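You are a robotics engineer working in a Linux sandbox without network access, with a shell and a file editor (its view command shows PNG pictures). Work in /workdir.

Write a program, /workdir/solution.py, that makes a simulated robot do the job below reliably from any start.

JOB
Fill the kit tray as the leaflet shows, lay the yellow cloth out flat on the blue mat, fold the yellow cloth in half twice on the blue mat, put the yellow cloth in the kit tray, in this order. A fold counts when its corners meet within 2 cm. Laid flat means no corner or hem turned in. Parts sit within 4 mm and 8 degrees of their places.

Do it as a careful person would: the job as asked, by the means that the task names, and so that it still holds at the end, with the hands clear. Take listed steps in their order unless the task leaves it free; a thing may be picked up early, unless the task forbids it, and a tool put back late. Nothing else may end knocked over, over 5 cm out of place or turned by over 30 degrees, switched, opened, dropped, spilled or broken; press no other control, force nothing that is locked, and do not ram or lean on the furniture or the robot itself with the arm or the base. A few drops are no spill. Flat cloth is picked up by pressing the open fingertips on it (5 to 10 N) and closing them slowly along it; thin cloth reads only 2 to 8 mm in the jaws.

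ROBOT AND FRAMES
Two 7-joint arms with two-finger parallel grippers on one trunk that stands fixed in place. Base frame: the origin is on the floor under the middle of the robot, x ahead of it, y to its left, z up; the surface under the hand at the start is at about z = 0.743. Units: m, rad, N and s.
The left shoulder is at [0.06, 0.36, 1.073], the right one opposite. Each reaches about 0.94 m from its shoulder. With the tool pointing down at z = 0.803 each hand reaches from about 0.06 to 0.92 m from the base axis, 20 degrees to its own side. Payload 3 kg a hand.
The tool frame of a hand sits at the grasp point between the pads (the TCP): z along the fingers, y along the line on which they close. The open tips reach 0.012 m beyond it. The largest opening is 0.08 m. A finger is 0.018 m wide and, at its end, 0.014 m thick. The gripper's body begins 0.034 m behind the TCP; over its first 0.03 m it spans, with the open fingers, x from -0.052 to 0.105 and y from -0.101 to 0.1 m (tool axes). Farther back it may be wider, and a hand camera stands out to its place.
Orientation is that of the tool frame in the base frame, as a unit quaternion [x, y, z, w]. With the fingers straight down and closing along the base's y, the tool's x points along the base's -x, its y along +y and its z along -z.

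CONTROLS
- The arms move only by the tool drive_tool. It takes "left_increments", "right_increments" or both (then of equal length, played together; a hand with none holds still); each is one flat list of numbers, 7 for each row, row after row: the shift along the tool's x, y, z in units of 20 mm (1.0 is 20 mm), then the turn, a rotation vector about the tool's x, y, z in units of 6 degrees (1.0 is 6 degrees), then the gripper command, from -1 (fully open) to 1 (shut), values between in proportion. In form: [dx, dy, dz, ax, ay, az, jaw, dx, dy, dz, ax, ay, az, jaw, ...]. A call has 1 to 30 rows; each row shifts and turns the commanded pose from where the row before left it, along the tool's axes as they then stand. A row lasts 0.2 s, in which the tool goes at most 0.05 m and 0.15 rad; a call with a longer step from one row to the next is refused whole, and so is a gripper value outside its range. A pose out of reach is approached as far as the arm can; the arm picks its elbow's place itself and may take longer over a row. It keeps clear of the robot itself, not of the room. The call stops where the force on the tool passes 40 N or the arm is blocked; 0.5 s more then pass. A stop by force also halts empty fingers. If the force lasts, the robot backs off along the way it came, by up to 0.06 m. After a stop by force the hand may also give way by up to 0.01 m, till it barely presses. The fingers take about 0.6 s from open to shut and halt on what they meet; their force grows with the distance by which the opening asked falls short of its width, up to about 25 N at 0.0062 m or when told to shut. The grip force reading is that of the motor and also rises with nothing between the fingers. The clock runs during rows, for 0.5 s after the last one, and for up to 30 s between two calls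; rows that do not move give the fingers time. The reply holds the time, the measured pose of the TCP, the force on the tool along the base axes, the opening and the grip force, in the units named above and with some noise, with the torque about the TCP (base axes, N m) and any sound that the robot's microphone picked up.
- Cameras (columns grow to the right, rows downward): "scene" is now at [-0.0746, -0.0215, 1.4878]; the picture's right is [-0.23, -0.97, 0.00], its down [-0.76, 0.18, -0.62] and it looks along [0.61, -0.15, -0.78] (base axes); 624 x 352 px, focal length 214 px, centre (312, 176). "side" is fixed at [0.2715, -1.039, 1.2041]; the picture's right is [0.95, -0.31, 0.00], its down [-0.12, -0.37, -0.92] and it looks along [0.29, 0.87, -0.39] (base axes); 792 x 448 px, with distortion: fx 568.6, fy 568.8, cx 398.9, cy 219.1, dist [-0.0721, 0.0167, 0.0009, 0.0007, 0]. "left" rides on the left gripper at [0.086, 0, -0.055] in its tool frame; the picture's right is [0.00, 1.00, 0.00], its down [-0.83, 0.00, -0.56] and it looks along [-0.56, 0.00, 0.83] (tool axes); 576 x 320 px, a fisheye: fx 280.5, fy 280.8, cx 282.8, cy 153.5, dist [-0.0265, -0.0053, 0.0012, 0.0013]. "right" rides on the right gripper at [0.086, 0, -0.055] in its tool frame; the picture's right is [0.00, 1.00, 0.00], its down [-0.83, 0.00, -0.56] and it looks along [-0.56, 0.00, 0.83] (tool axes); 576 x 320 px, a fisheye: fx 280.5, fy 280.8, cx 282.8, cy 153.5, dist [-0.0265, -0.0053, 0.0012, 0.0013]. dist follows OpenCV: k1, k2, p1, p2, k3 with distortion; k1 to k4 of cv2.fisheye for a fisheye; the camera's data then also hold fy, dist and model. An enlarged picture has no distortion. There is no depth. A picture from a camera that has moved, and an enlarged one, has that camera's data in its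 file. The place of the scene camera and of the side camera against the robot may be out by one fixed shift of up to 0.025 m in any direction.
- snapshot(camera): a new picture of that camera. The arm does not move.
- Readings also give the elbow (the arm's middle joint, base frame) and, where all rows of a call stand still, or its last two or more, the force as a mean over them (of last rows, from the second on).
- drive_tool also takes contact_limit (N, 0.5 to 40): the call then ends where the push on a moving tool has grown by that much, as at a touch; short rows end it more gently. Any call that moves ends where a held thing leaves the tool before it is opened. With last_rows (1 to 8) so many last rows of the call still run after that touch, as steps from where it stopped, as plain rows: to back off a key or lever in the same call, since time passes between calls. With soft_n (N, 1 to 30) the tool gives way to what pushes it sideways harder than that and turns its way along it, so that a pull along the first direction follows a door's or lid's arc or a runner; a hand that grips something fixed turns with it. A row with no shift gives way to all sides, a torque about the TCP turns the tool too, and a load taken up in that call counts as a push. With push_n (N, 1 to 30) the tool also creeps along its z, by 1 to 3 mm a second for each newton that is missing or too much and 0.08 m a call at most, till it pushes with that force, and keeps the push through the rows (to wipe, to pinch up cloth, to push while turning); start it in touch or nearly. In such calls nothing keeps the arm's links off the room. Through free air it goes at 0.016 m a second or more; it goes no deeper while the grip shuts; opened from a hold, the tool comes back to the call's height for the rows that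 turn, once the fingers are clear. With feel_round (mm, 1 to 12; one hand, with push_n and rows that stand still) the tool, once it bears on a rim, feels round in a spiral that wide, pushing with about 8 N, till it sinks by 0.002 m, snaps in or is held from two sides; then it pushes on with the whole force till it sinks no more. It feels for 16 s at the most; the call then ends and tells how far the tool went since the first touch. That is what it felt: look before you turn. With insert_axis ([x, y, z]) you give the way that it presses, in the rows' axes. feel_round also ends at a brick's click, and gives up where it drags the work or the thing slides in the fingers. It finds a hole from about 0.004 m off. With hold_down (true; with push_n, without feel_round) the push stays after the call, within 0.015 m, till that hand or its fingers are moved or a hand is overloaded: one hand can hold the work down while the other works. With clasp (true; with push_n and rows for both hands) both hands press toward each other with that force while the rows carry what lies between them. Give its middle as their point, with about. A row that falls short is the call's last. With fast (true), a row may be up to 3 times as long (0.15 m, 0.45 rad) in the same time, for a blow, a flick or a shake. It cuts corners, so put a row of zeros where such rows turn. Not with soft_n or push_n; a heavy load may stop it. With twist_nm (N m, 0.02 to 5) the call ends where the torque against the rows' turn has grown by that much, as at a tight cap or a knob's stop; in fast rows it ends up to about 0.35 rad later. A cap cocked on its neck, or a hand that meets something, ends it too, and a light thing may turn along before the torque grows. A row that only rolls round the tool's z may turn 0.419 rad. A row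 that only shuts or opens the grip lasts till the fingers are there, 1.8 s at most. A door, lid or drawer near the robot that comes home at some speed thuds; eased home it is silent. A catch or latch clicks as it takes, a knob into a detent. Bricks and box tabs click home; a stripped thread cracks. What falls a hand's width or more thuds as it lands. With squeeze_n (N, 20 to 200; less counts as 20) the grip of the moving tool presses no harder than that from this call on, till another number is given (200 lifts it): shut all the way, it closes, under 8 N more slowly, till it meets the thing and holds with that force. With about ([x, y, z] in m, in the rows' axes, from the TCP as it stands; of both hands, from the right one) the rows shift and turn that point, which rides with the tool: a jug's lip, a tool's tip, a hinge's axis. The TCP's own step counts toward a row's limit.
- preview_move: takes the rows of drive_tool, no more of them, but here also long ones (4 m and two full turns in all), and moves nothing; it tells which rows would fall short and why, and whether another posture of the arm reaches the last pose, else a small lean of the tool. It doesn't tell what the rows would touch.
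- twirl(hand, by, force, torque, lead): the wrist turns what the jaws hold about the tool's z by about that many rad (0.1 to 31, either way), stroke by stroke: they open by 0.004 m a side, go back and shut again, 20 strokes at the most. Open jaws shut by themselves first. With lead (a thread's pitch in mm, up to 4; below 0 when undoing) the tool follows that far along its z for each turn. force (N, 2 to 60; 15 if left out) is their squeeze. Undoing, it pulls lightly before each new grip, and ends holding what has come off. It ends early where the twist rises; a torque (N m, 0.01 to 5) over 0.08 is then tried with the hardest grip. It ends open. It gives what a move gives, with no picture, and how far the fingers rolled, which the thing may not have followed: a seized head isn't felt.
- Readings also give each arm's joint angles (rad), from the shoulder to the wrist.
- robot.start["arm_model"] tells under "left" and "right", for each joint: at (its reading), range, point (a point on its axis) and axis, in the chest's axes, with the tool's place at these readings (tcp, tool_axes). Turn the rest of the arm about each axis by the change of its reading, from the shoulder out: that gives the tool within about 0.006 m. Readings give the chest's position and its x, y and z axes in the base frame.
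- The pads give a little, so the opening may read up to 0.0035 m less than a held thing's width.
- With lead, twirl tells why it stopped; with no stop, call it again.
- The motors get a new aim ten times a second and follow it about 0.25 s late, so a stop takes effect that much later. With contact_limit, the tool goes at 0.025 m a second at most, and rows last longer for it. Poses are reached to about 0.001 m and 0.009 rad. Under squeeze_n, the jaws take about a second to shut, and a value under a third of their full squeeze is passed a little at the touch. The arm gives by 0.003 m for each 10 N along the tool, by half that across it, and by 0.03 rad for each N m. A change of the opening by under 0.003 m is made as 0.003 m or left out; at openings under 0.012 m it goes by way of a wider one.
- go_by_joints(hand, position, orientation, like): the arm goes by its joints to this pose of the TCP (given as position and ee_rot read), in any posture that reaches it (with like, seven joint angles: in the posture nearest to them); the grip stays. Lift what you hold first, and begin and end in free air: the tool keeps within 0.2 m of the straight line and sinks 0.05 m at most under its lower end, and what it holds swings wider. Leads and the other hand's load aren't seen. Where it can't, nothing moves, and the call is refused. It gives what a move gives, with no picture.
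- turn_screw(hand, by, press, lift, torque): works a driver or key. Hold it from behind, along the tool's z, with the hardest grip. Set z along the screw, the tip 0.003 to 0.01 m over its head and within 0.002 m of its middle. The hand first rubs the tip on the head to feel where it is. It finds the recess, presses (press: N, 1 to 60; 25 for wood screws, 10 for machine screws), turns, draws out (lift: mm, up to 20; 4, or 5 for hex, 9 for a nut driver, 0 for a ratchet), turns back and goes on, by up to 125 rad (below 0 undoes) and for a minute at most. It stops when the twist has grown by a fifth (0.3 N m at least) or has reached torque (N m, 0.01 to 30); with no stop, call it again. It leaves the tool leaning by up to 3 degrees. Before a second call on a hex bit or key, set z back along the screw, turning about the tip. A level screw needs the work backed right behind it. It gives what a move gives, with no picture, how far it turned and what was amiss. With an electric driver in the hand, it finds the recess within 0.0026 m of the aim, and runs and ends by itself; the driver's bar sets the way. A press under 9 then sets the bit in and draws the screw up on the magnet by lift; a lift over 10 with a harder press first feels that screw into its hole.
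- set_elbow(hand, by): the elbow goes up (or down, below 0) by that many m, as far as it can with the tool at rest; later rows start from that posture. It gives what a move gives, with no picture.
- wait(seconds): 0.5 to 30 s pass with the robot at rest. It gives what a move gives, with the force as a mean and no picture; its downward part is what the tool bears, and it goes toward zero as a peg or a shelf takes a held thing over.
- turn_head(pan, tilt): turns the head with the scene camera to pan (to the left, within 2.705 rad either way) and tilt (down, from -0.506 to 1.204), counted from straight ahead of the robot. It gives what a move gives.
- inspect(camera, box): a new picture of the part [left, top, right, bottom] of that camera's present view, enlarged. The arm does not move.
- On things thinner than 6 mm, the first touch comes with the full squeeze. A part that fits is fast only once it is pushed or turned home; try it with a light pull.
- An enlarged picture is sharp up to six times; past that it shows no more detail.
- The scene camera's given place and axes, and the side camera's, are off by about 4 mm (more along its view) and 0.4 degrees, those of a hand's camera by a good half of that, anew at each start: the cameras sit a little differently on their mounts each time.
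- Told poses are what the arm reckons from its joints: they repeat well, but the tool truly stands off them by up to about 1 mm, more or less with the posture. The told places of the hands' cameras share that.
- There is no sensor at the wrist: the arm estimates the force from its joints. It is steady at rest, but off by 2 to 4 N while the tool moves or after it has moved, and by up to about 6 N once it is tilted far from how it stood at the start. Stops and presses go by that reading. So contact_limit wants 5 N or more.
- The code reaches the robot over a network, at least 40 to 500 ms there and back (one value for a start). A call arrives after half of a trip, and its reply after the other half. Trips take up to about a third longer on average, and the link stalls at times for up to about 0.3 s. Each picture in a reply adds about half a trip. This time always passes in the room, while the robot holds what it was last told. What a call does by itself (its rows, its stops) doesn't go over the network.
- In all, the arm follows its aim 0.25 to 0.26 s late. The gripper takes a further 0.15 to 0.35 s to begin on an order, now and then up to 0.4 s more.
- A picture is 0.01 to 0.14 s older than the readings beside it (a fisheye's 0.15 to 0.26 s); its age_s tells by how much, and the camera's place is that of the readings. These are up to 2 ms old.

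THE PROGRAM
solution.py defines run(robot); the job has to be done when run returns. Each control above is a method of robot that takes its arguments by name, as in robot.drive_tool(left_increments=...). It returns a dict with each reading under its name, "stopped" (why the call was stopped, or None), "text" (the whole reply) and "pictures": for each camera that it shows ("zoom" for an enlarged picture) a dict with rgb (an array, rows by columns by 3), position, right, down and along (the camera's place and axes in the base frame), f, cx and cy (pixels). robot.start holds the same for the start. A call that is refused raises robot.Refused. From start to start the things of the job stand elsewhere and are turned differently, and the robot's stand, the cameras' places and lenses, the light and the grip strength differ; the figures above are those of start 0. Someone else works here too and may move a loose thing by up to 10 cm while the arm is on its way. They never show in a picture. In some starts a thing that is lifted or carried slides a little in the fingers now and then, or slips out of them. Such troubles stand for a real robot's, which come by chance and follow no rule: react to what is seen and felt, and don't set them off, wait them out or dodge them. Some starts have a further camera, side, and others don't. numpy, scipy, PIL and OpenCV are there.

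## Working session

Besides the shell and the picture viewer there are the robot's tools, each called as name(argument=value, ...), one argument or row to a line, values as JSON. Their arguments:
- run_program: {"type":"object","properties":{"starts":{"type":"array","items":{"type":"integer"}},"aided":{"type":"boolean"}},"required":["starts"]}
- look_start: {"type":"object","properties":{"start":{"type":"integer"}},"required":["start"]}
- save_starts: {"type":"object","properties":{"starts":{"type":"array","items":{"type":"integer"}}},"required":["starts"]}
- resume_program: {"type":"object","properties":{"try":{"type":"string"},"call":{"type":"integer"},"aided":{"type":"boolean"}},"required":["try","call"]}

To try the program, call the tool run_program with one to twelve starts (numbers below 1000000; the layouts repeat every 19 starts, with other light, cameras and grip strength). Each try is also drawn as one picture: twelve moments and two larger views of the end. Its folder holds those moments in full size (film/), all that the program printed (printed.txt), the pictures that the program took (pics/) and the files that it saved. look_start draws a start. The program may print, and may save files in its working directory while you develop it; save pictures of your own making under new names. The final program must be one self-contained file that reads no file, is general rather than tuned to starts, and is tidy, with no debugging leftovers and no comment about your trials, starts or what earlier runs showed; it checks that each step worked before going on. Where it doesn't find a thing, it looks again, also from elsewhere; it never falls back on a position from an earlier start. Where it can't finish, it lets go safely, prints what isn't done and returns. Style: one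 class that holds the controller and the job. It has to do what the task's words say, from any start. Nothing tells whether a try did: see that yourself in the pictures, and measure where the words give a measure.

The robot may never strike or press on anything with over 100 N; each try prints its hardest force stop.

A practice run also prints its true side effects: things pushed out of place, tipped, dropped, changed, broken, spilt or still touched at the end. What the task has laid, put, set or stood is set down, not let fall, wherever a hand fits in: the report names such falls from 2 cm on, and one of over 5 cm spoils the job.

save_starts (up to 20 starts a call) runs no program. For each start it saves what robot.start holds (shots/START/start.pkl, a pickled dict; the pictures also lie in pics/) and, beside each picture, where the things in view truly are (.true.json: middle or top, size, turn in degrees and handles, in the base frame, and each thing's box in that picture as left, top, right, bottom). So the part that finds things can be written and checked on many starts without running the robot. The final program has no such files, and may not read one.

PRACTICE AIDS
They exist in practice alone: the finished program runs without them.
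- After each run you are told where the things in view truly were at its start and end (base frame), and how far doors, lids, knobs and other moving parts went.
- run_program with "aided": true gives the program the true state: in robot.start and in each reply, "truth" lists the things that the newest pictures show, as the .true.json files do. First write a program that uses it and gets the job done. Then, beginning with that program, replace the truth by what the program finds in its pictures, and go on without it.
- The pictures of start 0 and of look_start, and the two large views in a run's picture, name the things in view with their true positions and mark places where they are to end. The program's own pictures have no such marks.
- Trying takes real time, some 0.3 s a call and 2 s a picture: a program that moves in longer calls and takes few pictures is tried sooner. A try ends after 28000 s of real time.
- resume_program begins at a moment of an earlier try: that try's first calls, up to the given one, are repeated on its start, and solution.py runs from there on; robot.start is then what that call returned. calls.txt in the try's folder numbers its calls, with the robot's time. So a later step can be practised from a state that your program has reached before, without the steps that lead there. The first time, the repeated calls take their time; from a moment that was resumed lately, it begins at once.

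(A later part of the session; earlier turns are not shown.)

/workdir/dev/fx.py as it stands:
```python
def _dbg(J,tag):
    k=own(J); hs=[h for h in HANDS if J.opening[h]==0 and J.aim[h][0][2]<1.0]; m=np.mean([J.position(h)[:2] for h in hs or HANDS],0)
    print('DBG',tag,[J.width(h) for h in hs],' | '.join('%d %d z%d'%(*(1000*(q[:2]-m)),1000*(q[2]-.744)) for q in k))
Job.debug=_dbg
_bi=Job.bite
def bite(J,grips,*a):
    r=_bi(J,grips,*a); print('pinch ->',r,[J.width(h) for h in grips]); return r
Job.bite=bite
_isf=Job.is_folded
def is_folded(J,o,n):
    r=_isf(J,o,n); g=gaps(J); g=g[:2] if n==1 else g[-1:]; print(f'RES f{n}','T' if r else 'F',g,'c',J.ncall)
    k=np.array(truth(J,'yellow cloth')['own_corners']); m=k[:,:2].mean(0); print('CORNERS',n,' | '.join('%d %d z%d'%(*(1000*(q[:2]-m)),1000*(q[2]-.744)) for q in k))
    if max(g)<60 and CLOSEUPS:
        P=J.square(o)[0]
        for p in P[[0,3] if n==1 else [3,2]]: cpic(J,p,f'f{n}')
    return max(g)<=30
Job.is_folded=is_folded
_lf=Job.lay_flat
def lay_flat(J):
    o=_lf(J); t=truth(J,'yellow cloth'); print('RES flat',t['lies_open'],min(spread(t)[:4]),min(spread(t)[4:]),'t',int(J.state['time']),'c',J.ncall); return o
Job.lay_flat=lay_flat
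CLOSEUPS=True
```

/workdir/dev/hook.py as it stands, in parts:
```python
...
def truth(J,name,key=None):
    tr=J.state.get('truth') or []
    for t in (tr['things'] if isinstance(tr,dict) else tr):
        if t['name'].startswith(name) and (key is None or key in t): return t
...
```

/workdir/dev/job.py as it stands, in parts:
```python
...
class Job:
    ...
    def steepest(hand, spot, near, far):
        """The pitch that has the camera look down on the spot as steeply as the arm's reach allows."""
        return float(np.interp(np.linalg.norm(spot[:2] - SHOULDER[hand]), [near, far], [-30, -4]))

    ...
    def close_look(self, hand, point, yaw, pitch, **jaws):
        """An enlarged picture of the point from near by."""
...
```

```bash
cd /workdir; cat >> dev/fx.py <<'EOF'
def cpic(J,p,tag,yaw=0):
    pic=J.close_look('right',[*p,0.748],yaw,J.steepest('right',p,0.64,0.8),jaws=0.08); t=truth(J,'yellow cloth'); J.nc=getattr(J,'nc',0)+1
    pickle.dump(dict(truth=t,tag=tag,p=p,view=J.nv,pic={**pic,'rgb':np.uint8(np.clip(pic['rgb'],0,255))}),open(f'c{J.nc:02d}.pkl','wb'))
EOF
for s in 51 52 54 55 56 57 58 59 64; do echo "== $s"; sed -n '/RES flat/,$p' runs/104_start$s/log.txt | grep -E "DBG|pinch|CORNERS|folded|jam|~" | cut -c1-200 | grep -v "~"; done
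python3 - <<'EOF'
import glob,cv2,numpy as np
cols=[]
for s in (51,52,54,55,56,57,58,59,64):
    fs=sorted(glob.glob(f'/workdir/runs/104_start{s}/v[0-9]*.png'))[-2:]
    ims=[cv2.resize(cv2.imread(f)[60:,30:510],(330,330),interpolation=cv2.INTER_AREA) for f in fs]; cv2.putText(ims[0],str(s),(3,20),0,0.7,(0,0,255),2); cols.append(np.vstack(ims))
cols.append(np.zeros_like(cols[0]))
cv2.imwrite('/workdir/dev/m.png',np.vstack([np.hstack(cols[:5]),np.hstack(cols[5:])]))
EOF
```

```text
== 51
   pinch -> True [0.002, 0.002]
   DBG up [0.002, 0.002] -16 -156 z51 | -16 136 z36 | 9 152 z38 | 5 -137 z19
   DBG down [0.002, 0.002] -113 -159 z0 | -132 135 z8 | -100 150 z0 | -115 -142 z0
 folded 1 0.1471 0.3081 0.914 [ 8.  5.  1. 14.] [147. 290. 152. 312.]
 CORNERS 1 2 -155 z0 | -16 139 z8 | 15 154 z0 | 0 -138 z0
    if self.on_mat(outline) and done < 2 and self.is_folded(outline, done + 1):
  File "solution.py", line 1355, in is_folded
== 52
   pinch -> True [0.0018, 0.0018]
   DBG up [0.0018, 0.0018] 9 -147 z35 | -28 -122 z45 | -14 154 z54 | 1 143 z35
   DBG down [0.0018, 0.0018] -127 -150 z0 | -122 -130 z17 | -112 156 z9 | -127 144 z0
 folded 1 0.1483 0.3046 0.964 [2. 1. 9. 7.] [146. 298. 148. 303.]
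 CORNERS 1 -1 -153 z0 | 3 -133 z17 | 4 148 z8 | -7 138 z0
    if self.on_mat(outline) and done < 2 and self.is_folded(outline, done + 1):
  File "solution.py", line 1355, in is_folded
== 54
   pinch -> True [0.0023, 0.002]
   DBG up [0.0023, 0.002] 6 -149 z34 | 19 -129 z35 | 5 164 z70 | -5 138 z34
   DBG down [0.0023, 0.002] -128 -152 z0 | -126 -130 z0 | -85 165 z0 | -131 139 z0
 folded 1 0.1519 0.3088 0.944 [2. 2. 9. 5.] [144. 296. 150. 307.]
 CORNERS 1 -19 -151 z1 | -17 -139 z0 | 24 153 z2 | 11 138 z0
    if self.on_mat(outline) and done < 2 and self.is_folded(outline, done + 1):
  File "solution.py", line 1355, in is_folded
== 55
   pinch -> True [0.0019, 0.0019]
   DBG up [0.0019, 0.0019] -9 152 z34 | -27 -132 z42 | 3 -149 z31 | 14 140 z35
   DBG down [0.0019, 0.0019] -132 151 z6 | -123 -136 z19 | -127 -146 z4 | -99 144 z0
 folded 1 0.148 0.299 0.972 [-1.  2.  2.  0.] [146. 294. 144. 296.]
 CORNERS 1 -10 148 z7 | -4 -140 z18 | -7 -149 z4 | 21 141 z0
    if self.on_mat(outline) and done < 2 and self.is_folded(outline, done + 1):
  File "solution.py", line 1355, in is_folded
== 56
   pinch -> True [0.0019, 0.0019]
   DBG up [0.0019, 0.0019] 3 -148 z34 | 11 143 z41 | -17 145 z34 | -14 -144 z34
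   DBG down [0.0019, 0.0019] -124 -153 z6 | -132 142 z0 | -132 145 z0 | -129 -147 z5
 folded 1 0.1496 0.2993 0.97 [2. 2. 4. 2.] [144. 297. 148. 298.]
 CORNERS 1 4 -149 z6 | -3 146 z0 | -3 148 z0 | 3 -144 z6
    if self.on_mat(outline) and done < 2 and self.is_folded(outline, done + 1):
  File "solution.py", line 1355, in is_folded
== 57
   pinch -> True [0.0021, 0.0021]
   DBG up [0.0021, 0.0021] 2 158 z64 | -14 -132 z34 | 0 -153 z52 | 28 128 z41
   DBG down [0.0021, 0.0021] -112 157 z0 | -129 -136 z7 | -102 -157 z6 | -113 136 z0
 folded 1 0.1474 0.313 0.929 [ 9.  7. 12.  2.] [149. 296. 137. 314.]
 CORNERS 1 10 156 z0 | -14 -137 z7 | -1 -155 z7 | 4 136 z1
    if self.on_mat(outline) and done < 2 and self.is_folded(outline, done + 1):
  File "solution.py", line 1355, in is_folded
== 58
   pinch -> True [0.0028, 0.0022]
   DBG up [0.0028, 0.0022] -21 158 z51 | -3 130 z35 | -4 -159 z63 | -19 -132 z36
   DBG down [0.0029, 0.0022] -116 158 z0 | -110 136 z0 | -91 -159 z5 | -132 -133 z0
 folded 1 0.1509 0.3164 0.909 [22.  1.  6.  1.] [147. 286. 144. 321.]
 CORNERS 1 -9 157 z0 | -4 136 z0 | 25 -158 z5 | -12 -135 z0
    if self.on_mat(outline) and done < 2 and self.is_folded(outline, done + 1):
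  File "solution.py", line 1355, in is_folded
== 59
   pinch -> True [0.0019, 0.0018]
   DBG up [0.0019, 0.0018] 5 146 z35 | 0 -147 z35 | 0 -143 z36 | -25 138 z35
   DBG down [0.0019, 0.0018] -119 152 z0 | -130 -144 z1 | -134 -140 z1 | -125 147 z0
 folded 1 0.1483 0.3002 0.97 [ 6. -0.  4.  6.] [143. 292. 149. 301.]
 CORNERS 1 7 148 z0 | -3 -148 z2 | -6 -144 z2 | 2 143 z0
    if self.on_mat(outline) and done < 2 and self.is_folded(outline, done + 1):
  File "solution.py", line 1355, in is_folded
== 64
   pinch -> True [0.0019, 0.0021]
   DBG up [0.0019, 0.0021] -3 147 z32 | -14 -145 z33 | 6 -147 z34 | 4 142 z33
   DBG down [0.0019, 0.0021] -132 148 z7 | -130 -146 z7 | -127 -149 z0 | -128 142 z4
 folded 1 0.149 0.299 0.971 [1. 1. 2. 1.] [143. 293. 146. 296.]
 CORNERS 1 -2 149 z7 | 0 -145 z7 | 2 -148 z0 | 1 144 z5
    if self.on_mat(outline) and done < 2 and self.is_folded(outline, done + 1):
  File "solution.py", line 1355, in is_folded
```

View /workdir/dev/m.png

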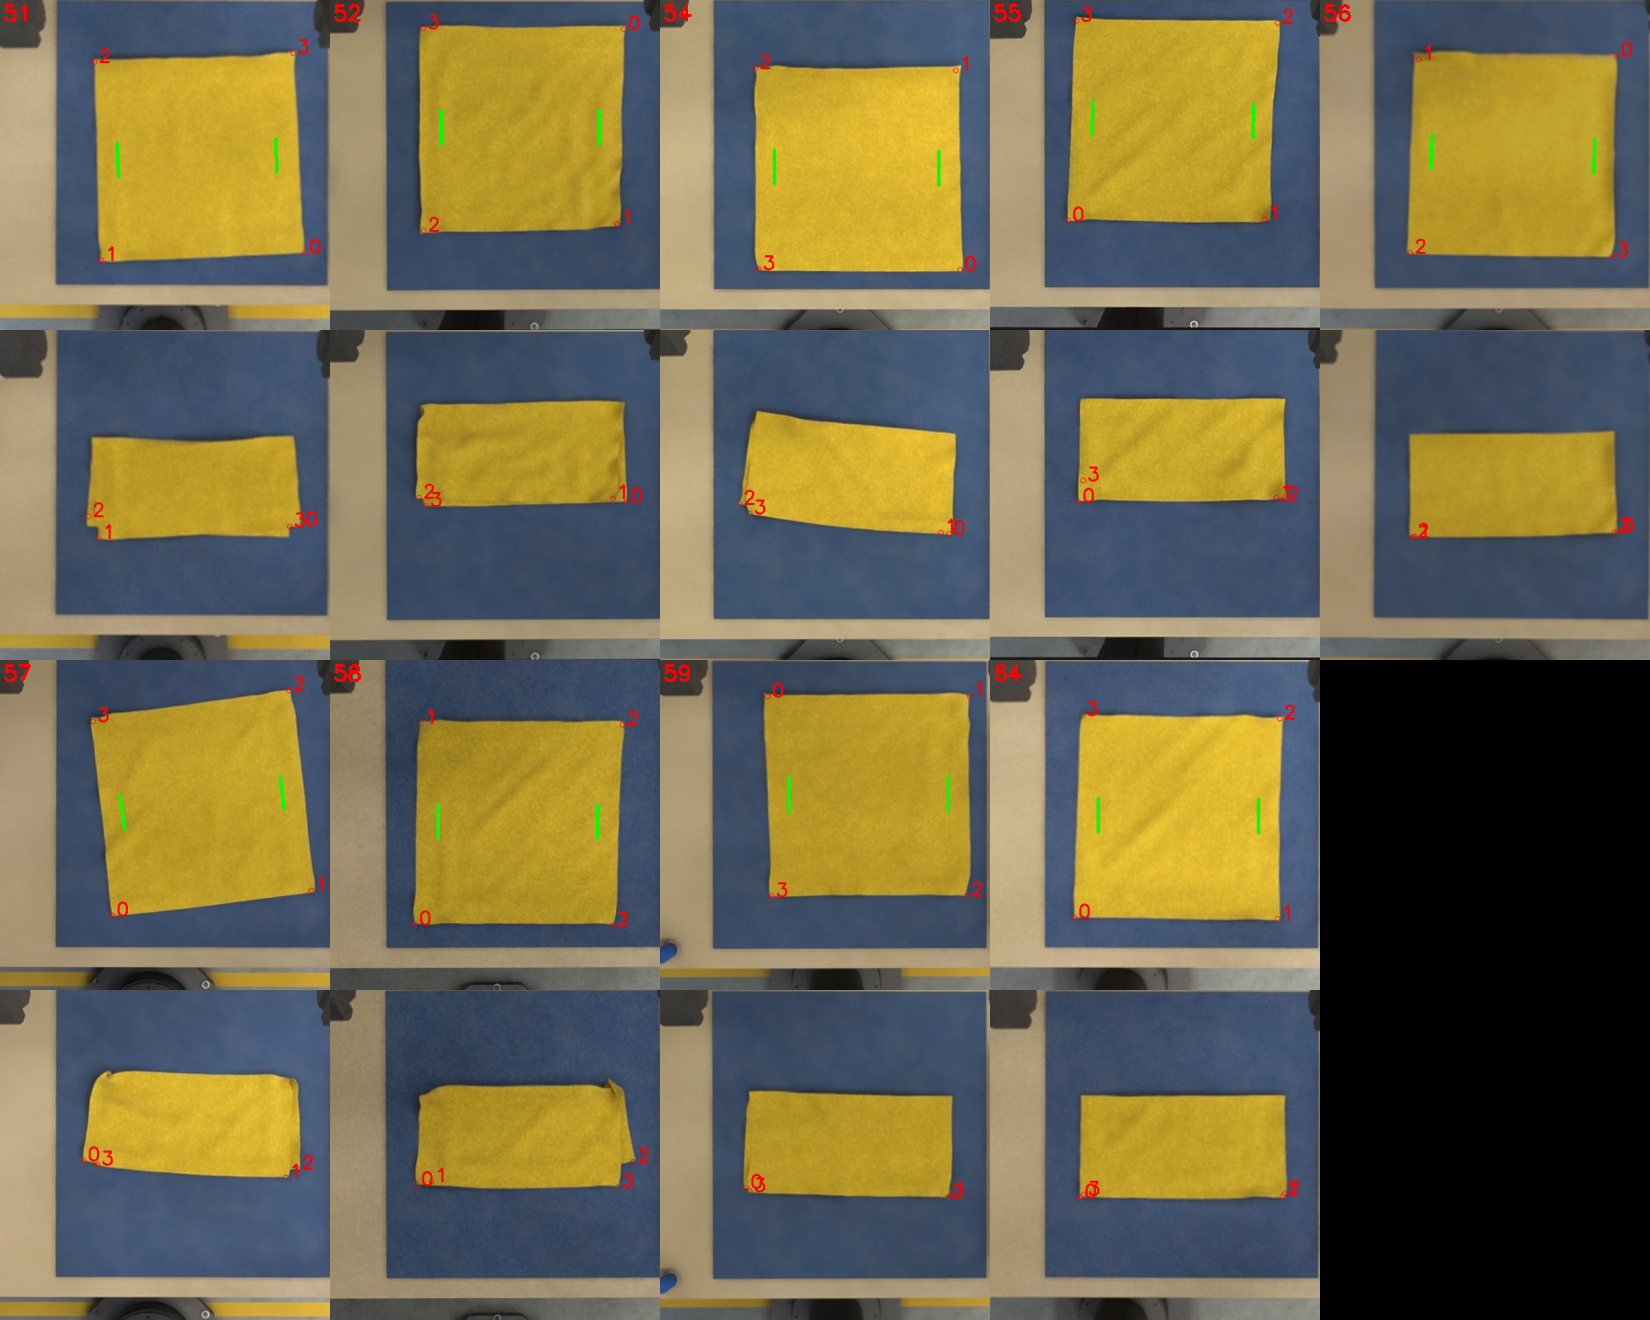

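```bash
cd /workdir; wc -l dev/*.py; cat dev/job.py
```

```text
    35 dev/an1.py
    28 dev/bal.py
   237 dev/base.py
    28 dev/chain.py
    86 dev/chook.py
    23 dev/chroma.py
   528 dev/cloth.py
   313 dev/cloth_old.py
   398 dev/cloth_old2.py
   452 dev/cloth_old3.py
   470 dev/cloth_old4.py
   506 dev/cloth_old5.py
   513 dev/cloth_old6.py
    15 dev/crops.py
    11 dev/d1.py
    12 dev/d2.py
     3 dev/d3.py
    67 dev/d4.py
    13 dev/d5.py
    27 dev/e1.py
    18 dev/e10.py
    16 dev/e11.py
    13 dev/e12.py
    19 dev/e13.py
    27 dev/e14.py
    13 dev/e15.py
    19 dev/e16.py
    14 dev/e17.py
    16 dev/e18.py
    16 dev/e2.py
    34 dev/e3.py
    21 dev/e4.py
    21 dev/e5.py
    16 dev/e6.py
    21 dev/e7.py
    19 dev/e8.py
    20 dev/e9.py
   203 dev/fb.py
    14 dev/folds.py
    17 dev/foldsheet.py
    25 dev/fx.py
    50 dev/hook.py
   635 dev/job.py
   635 dev/job_old4.py
   637 dev/job_old6.py
    10 dev/mont.py
     5 dev/pm.py
    23 dev/rack.py
    11 dev/row.py
    13 dev/sheet.py
    33 dev/st.py
    11 dev/summ.py
    16 dev/t1.py
    15 dev/t2.py
    30 dev/t3.py
    14 dev/tile.py
     6 dev/tiles.py
    41 dev/top.py
    19 dev/unf.py
     9 dev/views.py
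     3 dev/vs.py
    66 dev/z.py
    15 dev/zoomv.py
  6644 total
"""Fills the kit tray, lays the cloth flat, folds it twice and puts it in the tray."""
import cv2
import numpy as np
from scipy.spatial.transform import Rotation

HANDS = ('left', 'right')
SHOULDER = {'left': np.array([0.06, 0.36]), 'right': np.array([0.06, -0.36])}
EASY_YAW = {'left': -65, 'right': 50}
CAMERA_PLACE = np.array([0.086, 0.0, -0.055])
CAMERA_AXIS = np.array([-0.56, 0.0, 0.83])
CLOSE_BOX = (173, 43, 393, 263)
CLOTH_BOX = (110, 0, 456, 250)
CLOSE = 0.19
STRAIGHT_DOWN = -34
TIPS = 0.012

TABLE, MAT, TRAY_FLOOR, RACK, RIM, POST = 0.740, 0.743, 0.744, 0.762, 0.780, 0.778
FUSES = ('yellow', 'blue', 'red', 'green')
TAPE = 'purple'
PARTS = FUSES + (TAPE,)
MAT_SIDES, TRAY_SIDES = (0.42, 0.40), (0.308, 0.228)
CARRY, CARRY_STEP = 0.797, 0.025
SIDE = 0.30
CLOTH_TOP = MAT + 0.002
TOUCH = 0.7565
SWING = ((0.14, 1), (0.55, 1), (0.96, 1), (0.65, 0.79), (0.38, 0.38), (0.14, 0.12), (0.07, 0.08), (0, 0.06), (0, 0.03), (0, 0))
TRAIL = ((0, 0.42), (0.12, 0.385), (0.24, 0.32), (0.35, 0.23), (0.44, 0.125), (0.51, 0.04), (0.56, 0.018))
UNROLL = ((3, 0.05), (2, 0.05), (1.6, 0.3), (1.1, 0.6), (0.3, 0.55), (0.3, 0.1))
BITE, PLEAT, HEM, LAYER = 0.039, 0.046, 0.037, 0.0012
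STROKE = ((0.005, 0), (0.02, 0.005), (0.032, 0.002))
DRAPE = ((0.18, 0.165), (0.18, 0.138), (0.11, 0.103), (0.05, 0.058), (0.015, 0.023), (0, 0.008))
OVER_RIM = ((0.19, 0.06), (0.04, 0.06), (0, 0.012))
ARC = ((0.09, 0.08), (0.25, 0.24), (0.5, 0.38), (0.8, 0.25), (0.96, 0.07), (1, 0.01))
CLOTH_PLACE = -0.04
RELAY = np.array([-0.1, 0.08])
FUSE_RADIUS, FUSE_HEIGHT, FUSE_GRIP = 0.011, 0.050, 0.034
TAPE_RADIUS, TAPE_HEIGHT, TAPE_GRIP = 0.028, 0.019, 0.020

# hue, half range of the hue, least saturation; in pictures balanced on the table top
COLOURS = {'yellow': (45, 15, 0.54), 'red': (3, 16, 0.42), 'green': (128, 36, 0.30),
           'blue': (219, 22, 0.22), 'purple': (280, 28, 0.28)}
TABLE_COLOUR = np.array([1.0, 0.883, 0.68])


class Job:
    """The controller of both arms, the picture analysis and the steps of the job."""

    def __init__(self, robot):
        self.robot = robot
        self.state = dict(robot.start)
        self.aim, self.opening = {}, {}
        for hand in HANDS:
            self.settle(hand, True)
            self.opening[hand] = self.width(hand) if self.width(hand) > 0.012 else 0.0
        self.gain = {hand: np.ones(3) for hand in HANDS}
        self.camera_shift = {hand: np.zeros(3) for hand in HANDS}
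        self.mat = self.tray = self.tray_turn = None
        self.seats, self.parts, self.last_seen, self.mistaken, self.seated = {}, {}, {}, {}, []
        self.balanced, self.calibrated = dict.fromkeys(HANDS, False), dict.fromkeys(HANDS, False)

    # ------------------------------------------------------------------ geometry

    @staticmethod
    def unit(v):
        return v / np.maximum(np.linalg.norm(v, axis=-1, keepdims=True), 1e-9)

    @staticmethod
    def heading(angle):
        return np.array([np.cos(np.radians(angle)), np.sin(np.radians(angle))])

    @staticmethod
    def angle(v):
        return float(np.degrees(np.arctan2(v[1], v[0])))

    @staticmethod
    def nearest(angle, wanted, period=180):
        """The angle, changed by whole periods, that lies nearest to the wanted one."""
        return wanted + (angle - wanted + period / 2) % period - period / 2

    @staticmethod
    def tool(yaw, pitch=0.0, roll=0.0):
        """Fingers down; the camera faces against yaw, pitch leans the wrist that way, roll lifts the finger at yaw + 90."""
        return Rotation.from_euler('ZYX', [yaw, -pitch, roll], degrees=True) * Rotation.from_quat([0, 1, 0, 0])

    # ------------------------------------------------------------------ controller

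    def call(self, name, **arguments):
        reply = getattr(self.robot, name)(**arguments)
        self.state.update(reply)
        return reply

    def position(self, hand):
        return np.array(self.state[hand + '_position'])

    def width(self, hand):
        return self.state[hand + '_gripper_width']

    def settle(self, hand, turned):
        """Takes the measured place as the commanded one, and the measured turn too if it has left the aim."""
        turn = Rotation.from_quat(self.state[hand + '_ee_rot'])
        if not turned and (turn * self.aim[hand][2].inv()).magnitude() < 0.025:
            self.aim[hand] = (self.position(hand), *self.aim[hand][1:])
            return
        yaw, pitch, roll = (turn * self.tool(0).inv()).as_euler('ZYX', degrees=True)
        self.aim[hand] = (self.position(hand), (self.nearest(yaw, EASY_YAW[hand], 360), -pitch, roll), turn)

    def move(self, *legs, step=0.04, rest=0, **options):
        """Drives through the legs and tells whether the hands arrived.

        A leg gives each hand a dict with some of at, yaw, pitch, roll and jaws, and may set its step or rows.
        """
        hands = [hand for hand in HANDS if any(hand in leg for leg in legs)]
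        now = {h: np.r_[self.aim[h][0], self.aim[h][1], self.opening[h]] for h in hands}
        path = {hand: [] for hand in hands}
        for leg in legs:
            goal, rows = {}, 1
            for hand in hands:
                wish, old = leg.get(hand, {}), now[hand]
                goal[hand] = new = np.r_[wish.get('at', old[:3]), [
                    wish.get(name, value) for name, value in zip(('yaw', 'pitch', 'roll', 'jaws'), old[3:])]]
                rows = max(rows, np.linalg.norm(new[:3] - old[:3]) / leg.get('step', step),
                           np.linalg.norm(new[3:6] - old[3:6]) / 8.0)
            rows = leg.get('rows', int(np.ceil(rows - 1e-6)))
            for hand in hands:
                path[hand] += list(np.linspace(now[hand], goal[hand], rows + 1)[1:])
            now = goal
        for hand in hands:
            path[hand] += [now[hand]] * rest
        for first in range(0, len(path[hands[0]]), 30):
            rows = {hand + '_increments': self.increments(hand, path[hand][first:first + 30]) for hand in hands}
            reply = self.call('drive_tool', **rows, **options)
            stopped = reply['stopped'] or ''
            off = {hand: np.linalg.norm(self.position(hand) - self.aim[hand][0]) for hand in hands}
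            for hand in hands:
                if stopped or off[hand] > 0.0012:
                    self.settle(hand, 'now the measured one' in stopped)
            if stopped or max(off.values()) > 0.012 and 'push_n' not in options:
                return False
        return True

    def reach(self, hand, **wish):
        """Moves one hand through free air and takes out what it is then still off."""
        self.move({hand: wish})
        for _ in range(2):
            off = np.linalg.norm(self.position(hand) - wish['at'])
            if off > 0.0007 and not self.state['stopped']:
                self.settle(hand, False)
                self.move({hand: wish})
        return np.linalg.norm(self.position(hand) - wish['at']) < 0.003

    def increments(self, hand, poses):
        rows = []
        for pose in poses:
            at, _, turn = self.aim[hand]
            new = self.tool(*pose[3:6])
            rows += [*turn.inv().apply(pose[:3] - at) / 0.02, *(turn.inv() * new).as_rotvec() / np.radians(6),
                     np.clip(1 - pose[6] / 0.04, -1, 1)]
            self.aim[hand], self.opening[hand] = (pose[:3], tuple(pose[3:6]), new), pose[6]
        return [float(value) for value in rows]

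    def raised(self, hand, z):
        """A leg's entry that takes the hand straight up to z, if it is lower."""
        at = self.aim[hand][0]
        return dict(at=[at[0], at[1], max(at[2], z)])

    def travel(self, hand, wish):
        """Takes the hand up and through free air by its joints, which also gives the arm its usual posture."""
        if self.aim[hand][0][2] < 0.89 or self.opening[hand] != wish.get('jaws', self.opening[hand]):
            self.move({hand: dict(self.raised(hand, 0.9), jaws=wish.get('jaws', self.opening[hand]))}, step=0.05)
        way = np.radians(self.angle(np.subtract(wish['at'][:2], SHOULDER[hand])))
        inward = 1 if hand == 'right' else -1
        like = [inward * way, 0, 0, 2.2, 0, 0.8, inward * (way - np.radians(wish['yaw']))]
        try:
            self.call('go_by_joints', hand=hand, position=[float(value) for value in wish['at']],
                      orientation=self.tool(wish['yaw'], wish['pitch']).as_quat().tolist(), like=np.array(like).tolist())
        except self.robot.Refused:
            self.move({hand: wish}, step=0.05, rest=2)
        else:
            self.settle(hand, True)

    def aside(self, hand):
        """A leg's entry for the place where a hand waits, out of the other one's way."""
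        if hand == 'left':
            return dict(at=[0.48, 0.44, 1.12], yaw=0, pitch=0, roll=0)
        return dict(at=[0.45, -0.45, 1.08], yaw=0, pitch=0, roll=0)

    # ------------------------------------------------------------------ pictures

    def picture(self, hand, box=None):
        if box is None:
            picture = dict(self.call('snapshot', camera=hand)['pictures'][hand])
        else:
            picture = dict(self.call('inspect', camera=hand, box=list(box))['pictures']['zoom'])
        picture['position'] = picture['position'] + self.aim[hand][2].apply(self.camera_shift[hand])
        picture['rgb'] = np.float32(picture['rgb'] * self.gain[hand])
        return picture

    def viewpoint(self, point, distance, yaw, pitch):
        """A leg's entry that has the hand's camera look at the point."""
        at = np.asarray(point) - self.tool(yaw, pitch).apply(CAMERA_PLACE + distance * CAMERA_AXIS)
        return dict(at=at, yaw=yaw, pitch=pitch, roll=0)

    def balance(self, hand, picture):
        """Sets the camera's colour gains so that the table top to the left of the mat has its usual colour."""
        table = self.plan(picture, self.grid(self.mat + [-0.08, 0.33], 0.11, 0.005), TABLE).reshape(-1, 3)
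        table = table[table.min(axis=1) > 20]
        if len(table) > 1000:
            self.gain[hand] = 150 * TABLE_COLOUR / np.median(table, axis=0)
            picture['rgb'] = np.float32(picture['rgb'] * self.gain[hand])
            self.balanced[hand] = True

    @staticmethod
    def project(picture, points):
        ray = np.asarray(points, float) - picture['position']
        x, y, z = ray @ picture['right'], ray @ picture['down'], ray @ picture['along']
        if picture.get('model') == 'fisheye':
            radius = np.hypot(x, y) + 1e-9
            angle = np.arctan2(radius, z)
            scale = angle * (1 + sum(k * angle ** (2 * i + 2) for i, k in enumerate(picture['dist']))) / radius
        else:
            scale = 1 / np.maximum(z, 1e-6)
        return np.stack([picture['cx'] + picture['f'] * x * scale,
                         picture['cy'] + picture.get('fy', picture['f']) * y * scale], -1)

    @staticmethod
    def grid(centre, half, cell):
        """The x and y of the cells of a square map."""
        steps = np.arange(-round(half / cell), round(half / cell) + 1) * cell
        return np.stack(np.meshgrid(centre[0] + steps, centre[1] + steps, indexing='ij'), -1)

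    def plan(self, picture, grid, z, layer=None):
        """The picture, or a layer made of it, as a map of the level plane at z."""
        pixels = np.float32(self.project(picture, np.dstack([grid, np.full(grid.shape[:2], z)])))
        return cv2.remap(picture['rgb'] if layer is None else layer, pixels - 0.5, None, cv2.INTER_LINEAR)

    @staticmethod
    def tint(rgb, colour):
        """From 0 to 1 for each pixel: how well it has the colour."""
        hue, saturation, value = cv2.split(cv2.cvtColor(cv2.GaussianBlur(rgb, (0, 0), 0.7), cv2.COLOR_RGB2HSV))
        if colour == 'grey':
            return np.clip((0.30 - saturation) / 0.14, 0, 1) * np.clip((value - 70) / 30, 0, 1)
        middle, spread, least = COLOURS[colour]
        off = np.abs((hue - middle + 180) % 360 - 180)
        return (np.clip(2.5 - 2 * off / spread, 0, 1) * np.clip(0.5 + (saturation - least) / 0.16, 0, 1)
                * np.clip((value - 15) / 20, 0, 1))

    @staticmethod
    def ring_mean(layer, cell, inner, outer):
        """The mean of the map over a ring round each cell."""
        n = int(outer / cell) + 1
        radius = np.hypot(*np.mgrid[-n:n + 1, -n:n + 1])
        kernel = np.clip(outer / cell + 0.5 - radius, 0, 1)
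        if inner:
            kernel *= np.clip(radius - inner / cell + 0.5, 0, 1)
        return cv2.filter2D(layer, -1, np.float32(kernel / kernel.sum()))

    @staticmethod
    def peak(score, grid):
        """The place and the height of the map's highest peak."""
        i, j = np.unravel_index(np.argmax(score), score.shape)
        near = np.s_[max(i - 4, 0):i + 5, max(j - 4, 0):j + 5]
        weight = np.clip(score[near] - (score[i, j] - 0.08), 0, None)
        return np.tensordot(weight, grid[near], 2) / weight.sum(), float(score[i, j])

    # ------------------------------------------------------------------ finding things

    def rectangle(self, picture, colour, z, sides):
        """The middle and the turn of the rectangle of this colour and size (along x, along y), or None."""
        grid = self.grid(picture['position'], 0.7, 0.002)
        mask = np.uint8(self.plan(picture, grid, z, self.tint(picture['rgb'], colour)) > 0.4)
        mask = cv2.morphologyEx(mask, cv2.MORPH_CLOSE, np.ones((3, 3), np.uint8))
        for contour in cv2.findContours(mask, cv2.RETR_EXTERNAL, cv2.CHAIN_APPROX_NONE)[0]:
            if cv2.contourArea(contour) * 0.002 ** 2 > 0.5 * sides[0] * sides[1]:
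                middle, size, turn = cv2.minAreaRect(np.float32(grid[contour[:, 0, 1], contour[:, 0, 0]]))
                if np.abs(np.sort(size) - np.sort(sides)).max() < 0.03:
                    return np.array(middle), self.nearest(turn, 0, 90)
< truncated lines 342-418 >
..., yaw, pitch), **jaws)
        legs = [{hand: self.raised(hand, 0.85)}]
        if abs(yaw - self.aim[hand][1][0]) > 45 and min(pitch, self.aim[hand][1][1]) < -10:
            legs += [{hand: dict(pitch=0)}, {hand: dict(view, pitch=0)}]
        self.move(*legs, {hand: view}, rest=2)
        return self.picture(hand, CLOSE_BOX)

    def find_rectangle(self, colour, z, sides, spots):
        """Looks from above one spot after the other till the whole rectangle is seen."""
        for spot in spots:
            for _ in range(2):
                picture = self.overview('right', spot)
                found = self.rectangle(picture, colour, z, sides)
                if found is not None and np.linalg.norm(found[0] - spot) < 0.12:
                    return found
                grid = self.grid(spot, 0.45, 0.005)
                share = self.ring_mean(self.plan(picture, grid, z, self.tint(picture['rgb'], colour)), 0.005, 0, 0.15)
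                middle, score = self.peak(share, grid)
                if score < 0.4:
                    break
                spot = middle if found is None else found[0]
        raise LookupError(f'nothing {colour} of {sides[0]} by {sides[1]} m is to be seen')

    def find_mat(self):
        """Finds the mat, and once more in balanced colours."""
        self.mat, _ = self.find_rectangle('blue', MAT, MAT_SIDES, np.array([(0.58, -0.07), (0.45, -0.2), (0.65, 0.05)]))
        self.mat, _ = self.find_rectangle('blue', MAT, MAT_SIDES, self.mat + [(0, 0), (-0.05, 0.05)])

    def find_tray(self):
        first = self.mat + [0, -0.35] if self.tray is None else self.tray
        spots = np.array([first, (0.55, -0.4), (0.45, -0.55), (0.6, -0.25)])
        tray, turn = self.find_rectangle('red', RIM, TRAY_SIDES, spots)
        if self.seats and (np.linalg.norm(tray - self.tray) > 0.006 or abs(turn - self.tray_turn) > 2):
            axes = np.stack([self.heading(turn - self.tray_turn), self.heading(turn - self.tray_turn + 90)])
            self.seats = {colour: tray + (seat - self.tray) @ axes for colour, seat in self.seats.items()}
        self.tray, self.tray_turn = tray, turn

    def calibrate(self, hand, point, score, yaw):
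        """Corrects the camera's place by what it sees of one thing from two opposite sides."""
        seen = []
        for side in (yaw - 180, yaw):
            picture = self.close_look(hand, point, side, STRAIGHT_DOWN)
            grid = self.grid(point, 0.02, 0.0005)
            seen.append(self.peak(score(picture, grid), grid))
        error = (seen[1][0] - seen[0][0]) / 2
        if min(seen[0][1], seen[1][1]) > 0.3 and np.linalg.norm(error) < 0.008 and abs(self.aim[hand][1][0] - yaw) < 5:
            self.camera_shift[hand] = self.camera_shift[hand] - self.aim[hand][2].inv().apply([*error, 0])
            self.calibrated[hand] = True

    def find_seats(self):
        """Finds the tray, and in it the four rings and the post."""
        for _ in range(3):
            self.find_tray()
            picture = self.picture('right', (143, 33, 423, 313))
            grid = self.grid(self.tray, 0.17, 0.001)
            found = {c: self.peak(self.seat_score(picture, c, grid), grid) for c in PARTS}
            self.seats.update({c: spot for c, (spot, score) in found.items() if score > 0.3})
            if len(self.seats) == len(PARTS):
                break
        else:
            raise LookupError('the rings and the post of the tray are not to be seen')
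        if not self.calibrated['right']:
            self.calibrate('right', [*self.seats['yellow'], RACK],
                           lambda picture, grid: self.seat_score(picture, 'yellow', grid), 90)

    def find_parts(self, hand, spot, wanted):
        """Notes the loose parts, and the cloth, that are seen from above the spot."""
        picture = self.overview(hand, spot, (123, 0, 443, 300))
        grid = self.grid(spot, 0.3, 0.001)
        coarse = grid[::5, ::5]
        self.cloth_cells = coarse[self.plan(picture, coarse, 0.76, self.tint(picture['rgb'], 'yellow')) > 0.5]
        for colour in PARTS[len(self.seated):]:
            free = np.ones(grid.shape[:2], bool)
            for place in [*self.seats.values(), *self.mistaken.get(colour, [])]:
                free &= np.linalg.norm(grid - place, axis=-1) > 0.02
            place, score = self.peak(self.part_score(picture, colour, grid, TABLE + 0.001) * free, grid)
            if score < 0.55 and colour == wanted != TAPE:
                middle, fit, _ = self.lying_fuse(picture, colour, grid[::2, ::2], TABLE, free[::2, ::2])
                if fit > score:
                    place, score = middle, fit
            if score > (0.35 if colour == wanted else 0.55):
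                self.parts[colour] = place

    def floor(self, spot):
        """The height of what a thing at this spot stands on."""
        if np.all(np.abs(spot - self.tray) < np.array(TRAY_SIDES) / 2):
            return TRAY_FLOOR
        return MAT if np.all(np.abs(spot - self.mat) < np.array(MAT_SIDES) / 2) else TABLE

    # ------------------------------------------------------------------ the kit

    def use(self, hand):
        """Takes the other hand out of the way."""
        other = HANDS[hand == 'left']
        if np.linalg.norm(self.aim[other][0] - self.aside(other)['at']) > 0.02:
            self.travel(other, self.aside(other))

    def fill_tray(self):
        self.find_seats()
        for colour in PARTS:
            if not any(self.advance(colour) for _ in range(16)):
                raise LookupError(f'the {colour} part could not be put in its place')
            self.seated.append(colour)

    def advance(self, colour):
        """Takes the part one step toward its seat, and tells whether it now sits there."""
        if not self.search(colour):
            self.mistaken.clear()
            return False
        hand = 'right' if np.linalg.norm(self.parts[colour] - SHOULDER['right']) < 0.74 else 'left'
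        self.use(hand)
        spot, direction = self.locate(hand, colour)
        if spot is None:
            return False
        if direction is not None:
            if hand == 'right' and np.linalg.norm(spot - self.mat - RELAY) < 0.08 and 55 < direction < 125:
                self.stand_up(colour, spot, direction)
            else:
                self.lay_ready(hand, colour, spot, direction)
        elif self.pick(hand, colour, spot):
            if hand == 'right':
                return self.insert(colour) and self.is_seated(colour)
            self.set_down(hand, colour, TAPE_GRIP if colour == TAPE else FUSE_GRIP)
        return False

    def search(self, colour):
        """Looks for a part where it was last, then over the whole table."""
        spots = [self.mat + offset for offset in ((-0.08, 0.36), (0, 0), (0, -0.35), (0.1, 0.45), (-0.18, 0.2))]
        if colour in self.last_seen:
            spots.insert(0, self.last_seen[colour])
        for spot in spots:
            if colour not in self.parts:
                spot = np.clip(spot, [0.35, -0.55], [0.7, self.mat[1] + 0.5])
                hand = 'left' if spot[1] > self.mat[1] + 0.15 else 'right'
                self.use(hand)
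                self.find_parts(hand, spot, colour)
        return colour in self.parts

    def free_yaw(self, hand, colour):
        """The turn of the hand that keeps the open fingers farthest from the part's neighbours."""
        spot = self.parts[colour]
        others = [place for c, place in self.parts.items() if c not in (colour, TAPE)]
        cloth = self.cloth_cells[np.linalg.norm(self.cloth_cells - spot, axis=1) > 0.018]
        best = self.angle(spot - SHOULDER[hand]) + (0 if hand == 'left' else 20)

        def room(yaw):
            fingers = spot + np.outer([-0.045, -0.03, 0.03, 0.045], self.heading(yaw + 90))
            gaps = [np.linalg.norm(fingers - place, axis=1).min() - FUSE_RADIUS for place in others]
            if len(cloth):
                gaps.append(np.linalg.norm(fingers[:, None] - cloth, axis=2).min() + 0.005)
            if self.floor(spot) == TRAY_FLOOR:
                gaps.append((np.array(TRAY_SIDES) / 2 - np.abs(fingers - self.tray)).min())
            return min(gaps + [0.035]) - 1e-5 * abs(yaw - best)

        return max(best + np.arange(-90, 90, 10), key=room)

    def locate(self, hand, colour):
        """Looks at the part from just above: its place or None, and for a fallen fuse its tip's direction."""
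        yaw = self.free_yaw(hand, colour)
        spot = self.last_seen[colour] = self.parts.pop(colour)
        for _ in range(3):
            floor = self.floor(spot)
            height = TAPE_HEIGHT if colour == TAPE else FUSE_HEIGHT
            picture = self.close_look(hand, [*spot, floor + height], yaw, 0, jaws=0.08)
            grid = self.grid(spot, 0.06, 0.0005)
            seen, score = self.peak(self.part_score(picture, colour, grid, floor), grid)
            if score < 0.85 and colour != TAPE:
                picture = self.close_look(hand, [*spot, floor + 0.03], yaw, self.steepest(hand, spot, 0.64, 0.8))
                middle, fit, direction = self.lying_fuse(picture, colour, self.grid(spot, 0.06, 0.001), floor)
                seen, score = self.peak(self.part_score(picture, colour, grid, floor), grid)
                if fit > max(score, 0.5):
                    return middle, direction
            if score < 0.45:
                break
            if np.linalg.norm(seen - spot) < 0.015:
                return seen, None
            spot = seen
        self.mistaken.setdefault(colour, []).append(spot)
        return None, None

    def holds(self, hand, colour):
        """Whether the part is in the jaws; if not, the place is noted for the search."""
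        diameter = 2 * (TAPE_RADIUS if colour == TAPE else FUSE_RADIUS)
        if self.opening[hand] == 0 and diameter - 0.006 < self.width(hand) < diameter + 0.004:
            return True
        self.last_seen[colour] = self.position(hand)[:2]
        self.mistaken.clear()
        return False

    def let_go(self, hand, jaws):
        self.move({hand: dict(jaws=jaws)}, rest=1)
        self.move({hand: self.raised(hand, 0.86)}, step=0.02)

    def take(self, hand, colour, at, **pose):
        """Comes down on a part, grips it and lifts it."""
        jaws = 0.08 if colour == TAPE else 0.044
        if (self.reach(hand, at=np.add(at, [0, 0, 0.042]), jaws=jaws, **pose)
                and self.move({hand: dict(at=at)}, step=0.005, contact_limit=9)):
            self.move({hand: dict(jaws=0.0)}, rest=2)
        if self.holds(hand, colour):
            self.move({hand: self.raised(hand, at[2] + CARRY - TABLE)}, step=0.02)
        if self.holds(hand, colour):
            return True
        self.let_go(hand, jaws)
        return False

    def pick(self, hand, colour, spot):
        return self.take(hand, colour, [*spot, self.floor(spot) + (TAPE_GRIP if colour == TAPE else FUSE_GRIP)], pitch=0)

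    def set_down(self, hand, colour, grip, **pose):
        """Puts the held part on the mat, where both hands can take it."""
        spots = [self.mat + RELAY + offset for offset in ((0, 0), (0, -0.07), (0.06, -0.03))]
        spot = max(spots, key=lambda s: min([0.09] + [np.linalg.norm(s - p) for p in self.parts.values()]))
        self.move({hand: dict(at=[*spot, CARRY + grip], **pose)}, step=CARRY_STEP)
        if self.holds(hand, colour):
            self.move({hand: dict(at=[*spot, MAT + grip + 0.02])})
            self.move({hand: dict(at=[*spot, MAT + grip - 0.003])}, step=0.003, contact_limit=6)
            self.parts[colour] = spot
        self.let_go(hand, 0.08 if colour == TAPE else 0.044)

    def lay_ready(self, hand, colour, middle, direction):
        """Lays a fallen fuse on the mat with its tip to the left, ready to be stood up."""
        turn = self.nearest(90 - direction, 0, 360)
        yaw = self.nearest(direction, EASY_YAW[hand] - turn / 2)
        if self.take(hand, colour, [*middle, self.floor(middle) + 0.015], yaw=yaw, pitch=0):
            self.set_down(hand, colour, 0.015, yaw=yaw + turn)

    def stand_up(self, colour, middle, direction):
        """Grips a fallen fuse with the hand leaning over its tip, and leans the hand the other way."""
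        if self.take('right', colour, [*middle + 0.009 * self.heading(direction), MAT + 0.017], yaw=direction, pitch=-42):
            self.set_down('right', colour, 0.037, pitch=35)

    def insert(self, colour):
        """Carries the held part to the rack and puts it in its ring or over the post."""
        hand, tape = 'right', colour == TAPE
        grip = TAPE_GRIP if tape else FUSE_GRIP
        self.move({hand: dict(at=[*self.mat + [0, -0.1], CARRY + grip], yaw=90)}, step=CARRY_STEP)
        for _ in range(3):
            if not self.holds(hand, colour):
                return False
            seat = self.seats[colour]
            picture = self.close_look(hand, [*seat + [0, 0.02], POST if tape else RACK], 90, STRAIGHT_DOWN)
            if not self.holds(hand, colour):
                return False
            grid = self.grid(seat, 0.015, 0.0005)
            seat, score = self.peak(self.seat_score(picture, colour, grid), grid)
            if score < 0.3:
                self.set_down(hand, colour, grip)
                self.find_seats()
                return False
            self.seats[colour] = seat
            self.move({hand: dict(at=[*seat, RACK + grip + 0.04], pitch=0)})
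            if not self.holds(hand, colour):
                return False
            if self.lower_tape(seat) if tape else self.lower_fuse(seat):
                self.let_go(hand, 0.066 if tape else 0.032)
                self.last_seen[colour] = seat
                return True
            self.move({hand: self.raised(hand, 0.84)}, step=0.02)
        self.set_down(hand, colour, grip)
        return False

    def lower_fuse(self, seat):
        hand, home = 'right', TRAY_FLOOR + FUSE_GRIP
        self.reach(hand, at=[*seat, home + 0.035])
        self.move({hand: dict(at=[*seat, home - 0.002])}, step=0.003, contact_limit=6)
        if self.position(hand)[2] > home + 0.011:
            self.move({hand: {}, 'rows': 10}, push_n=9, feel_round=5)
        return self.position(hand)[2] < home + 0.012

    def lower_tape(self, seat):
        hand, lowest = 'right', RIM + TIPS + 0.0015
        self.reach(hand, at=[*seat, lowest + 0.02])
        self.move({hand: dict(at=[*seat, lowest])}, step=0.003, contact_limit=6)
        return self.position(hand)[2] < lowest + 0.002

    def is_seated(self, colour):
        floor, height = (RACK, TAPE_HEIGHT) if colour == TAPE else (TRAY_FLOOR, FUSE_HEIGHT)
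        seat = self.seats[colour]
        picture = self.close_look('right', [*seat, floor + height], 0, 0, jaws=0.08)
        grid = self.grid(seat, 0.03, 0.0005)
        spot, score = self.peak(self.part_score(picture, colour, grid, floor), grid)
        return score > 0.35 and np.linalg.norm(spot - seat) < 0.009
```

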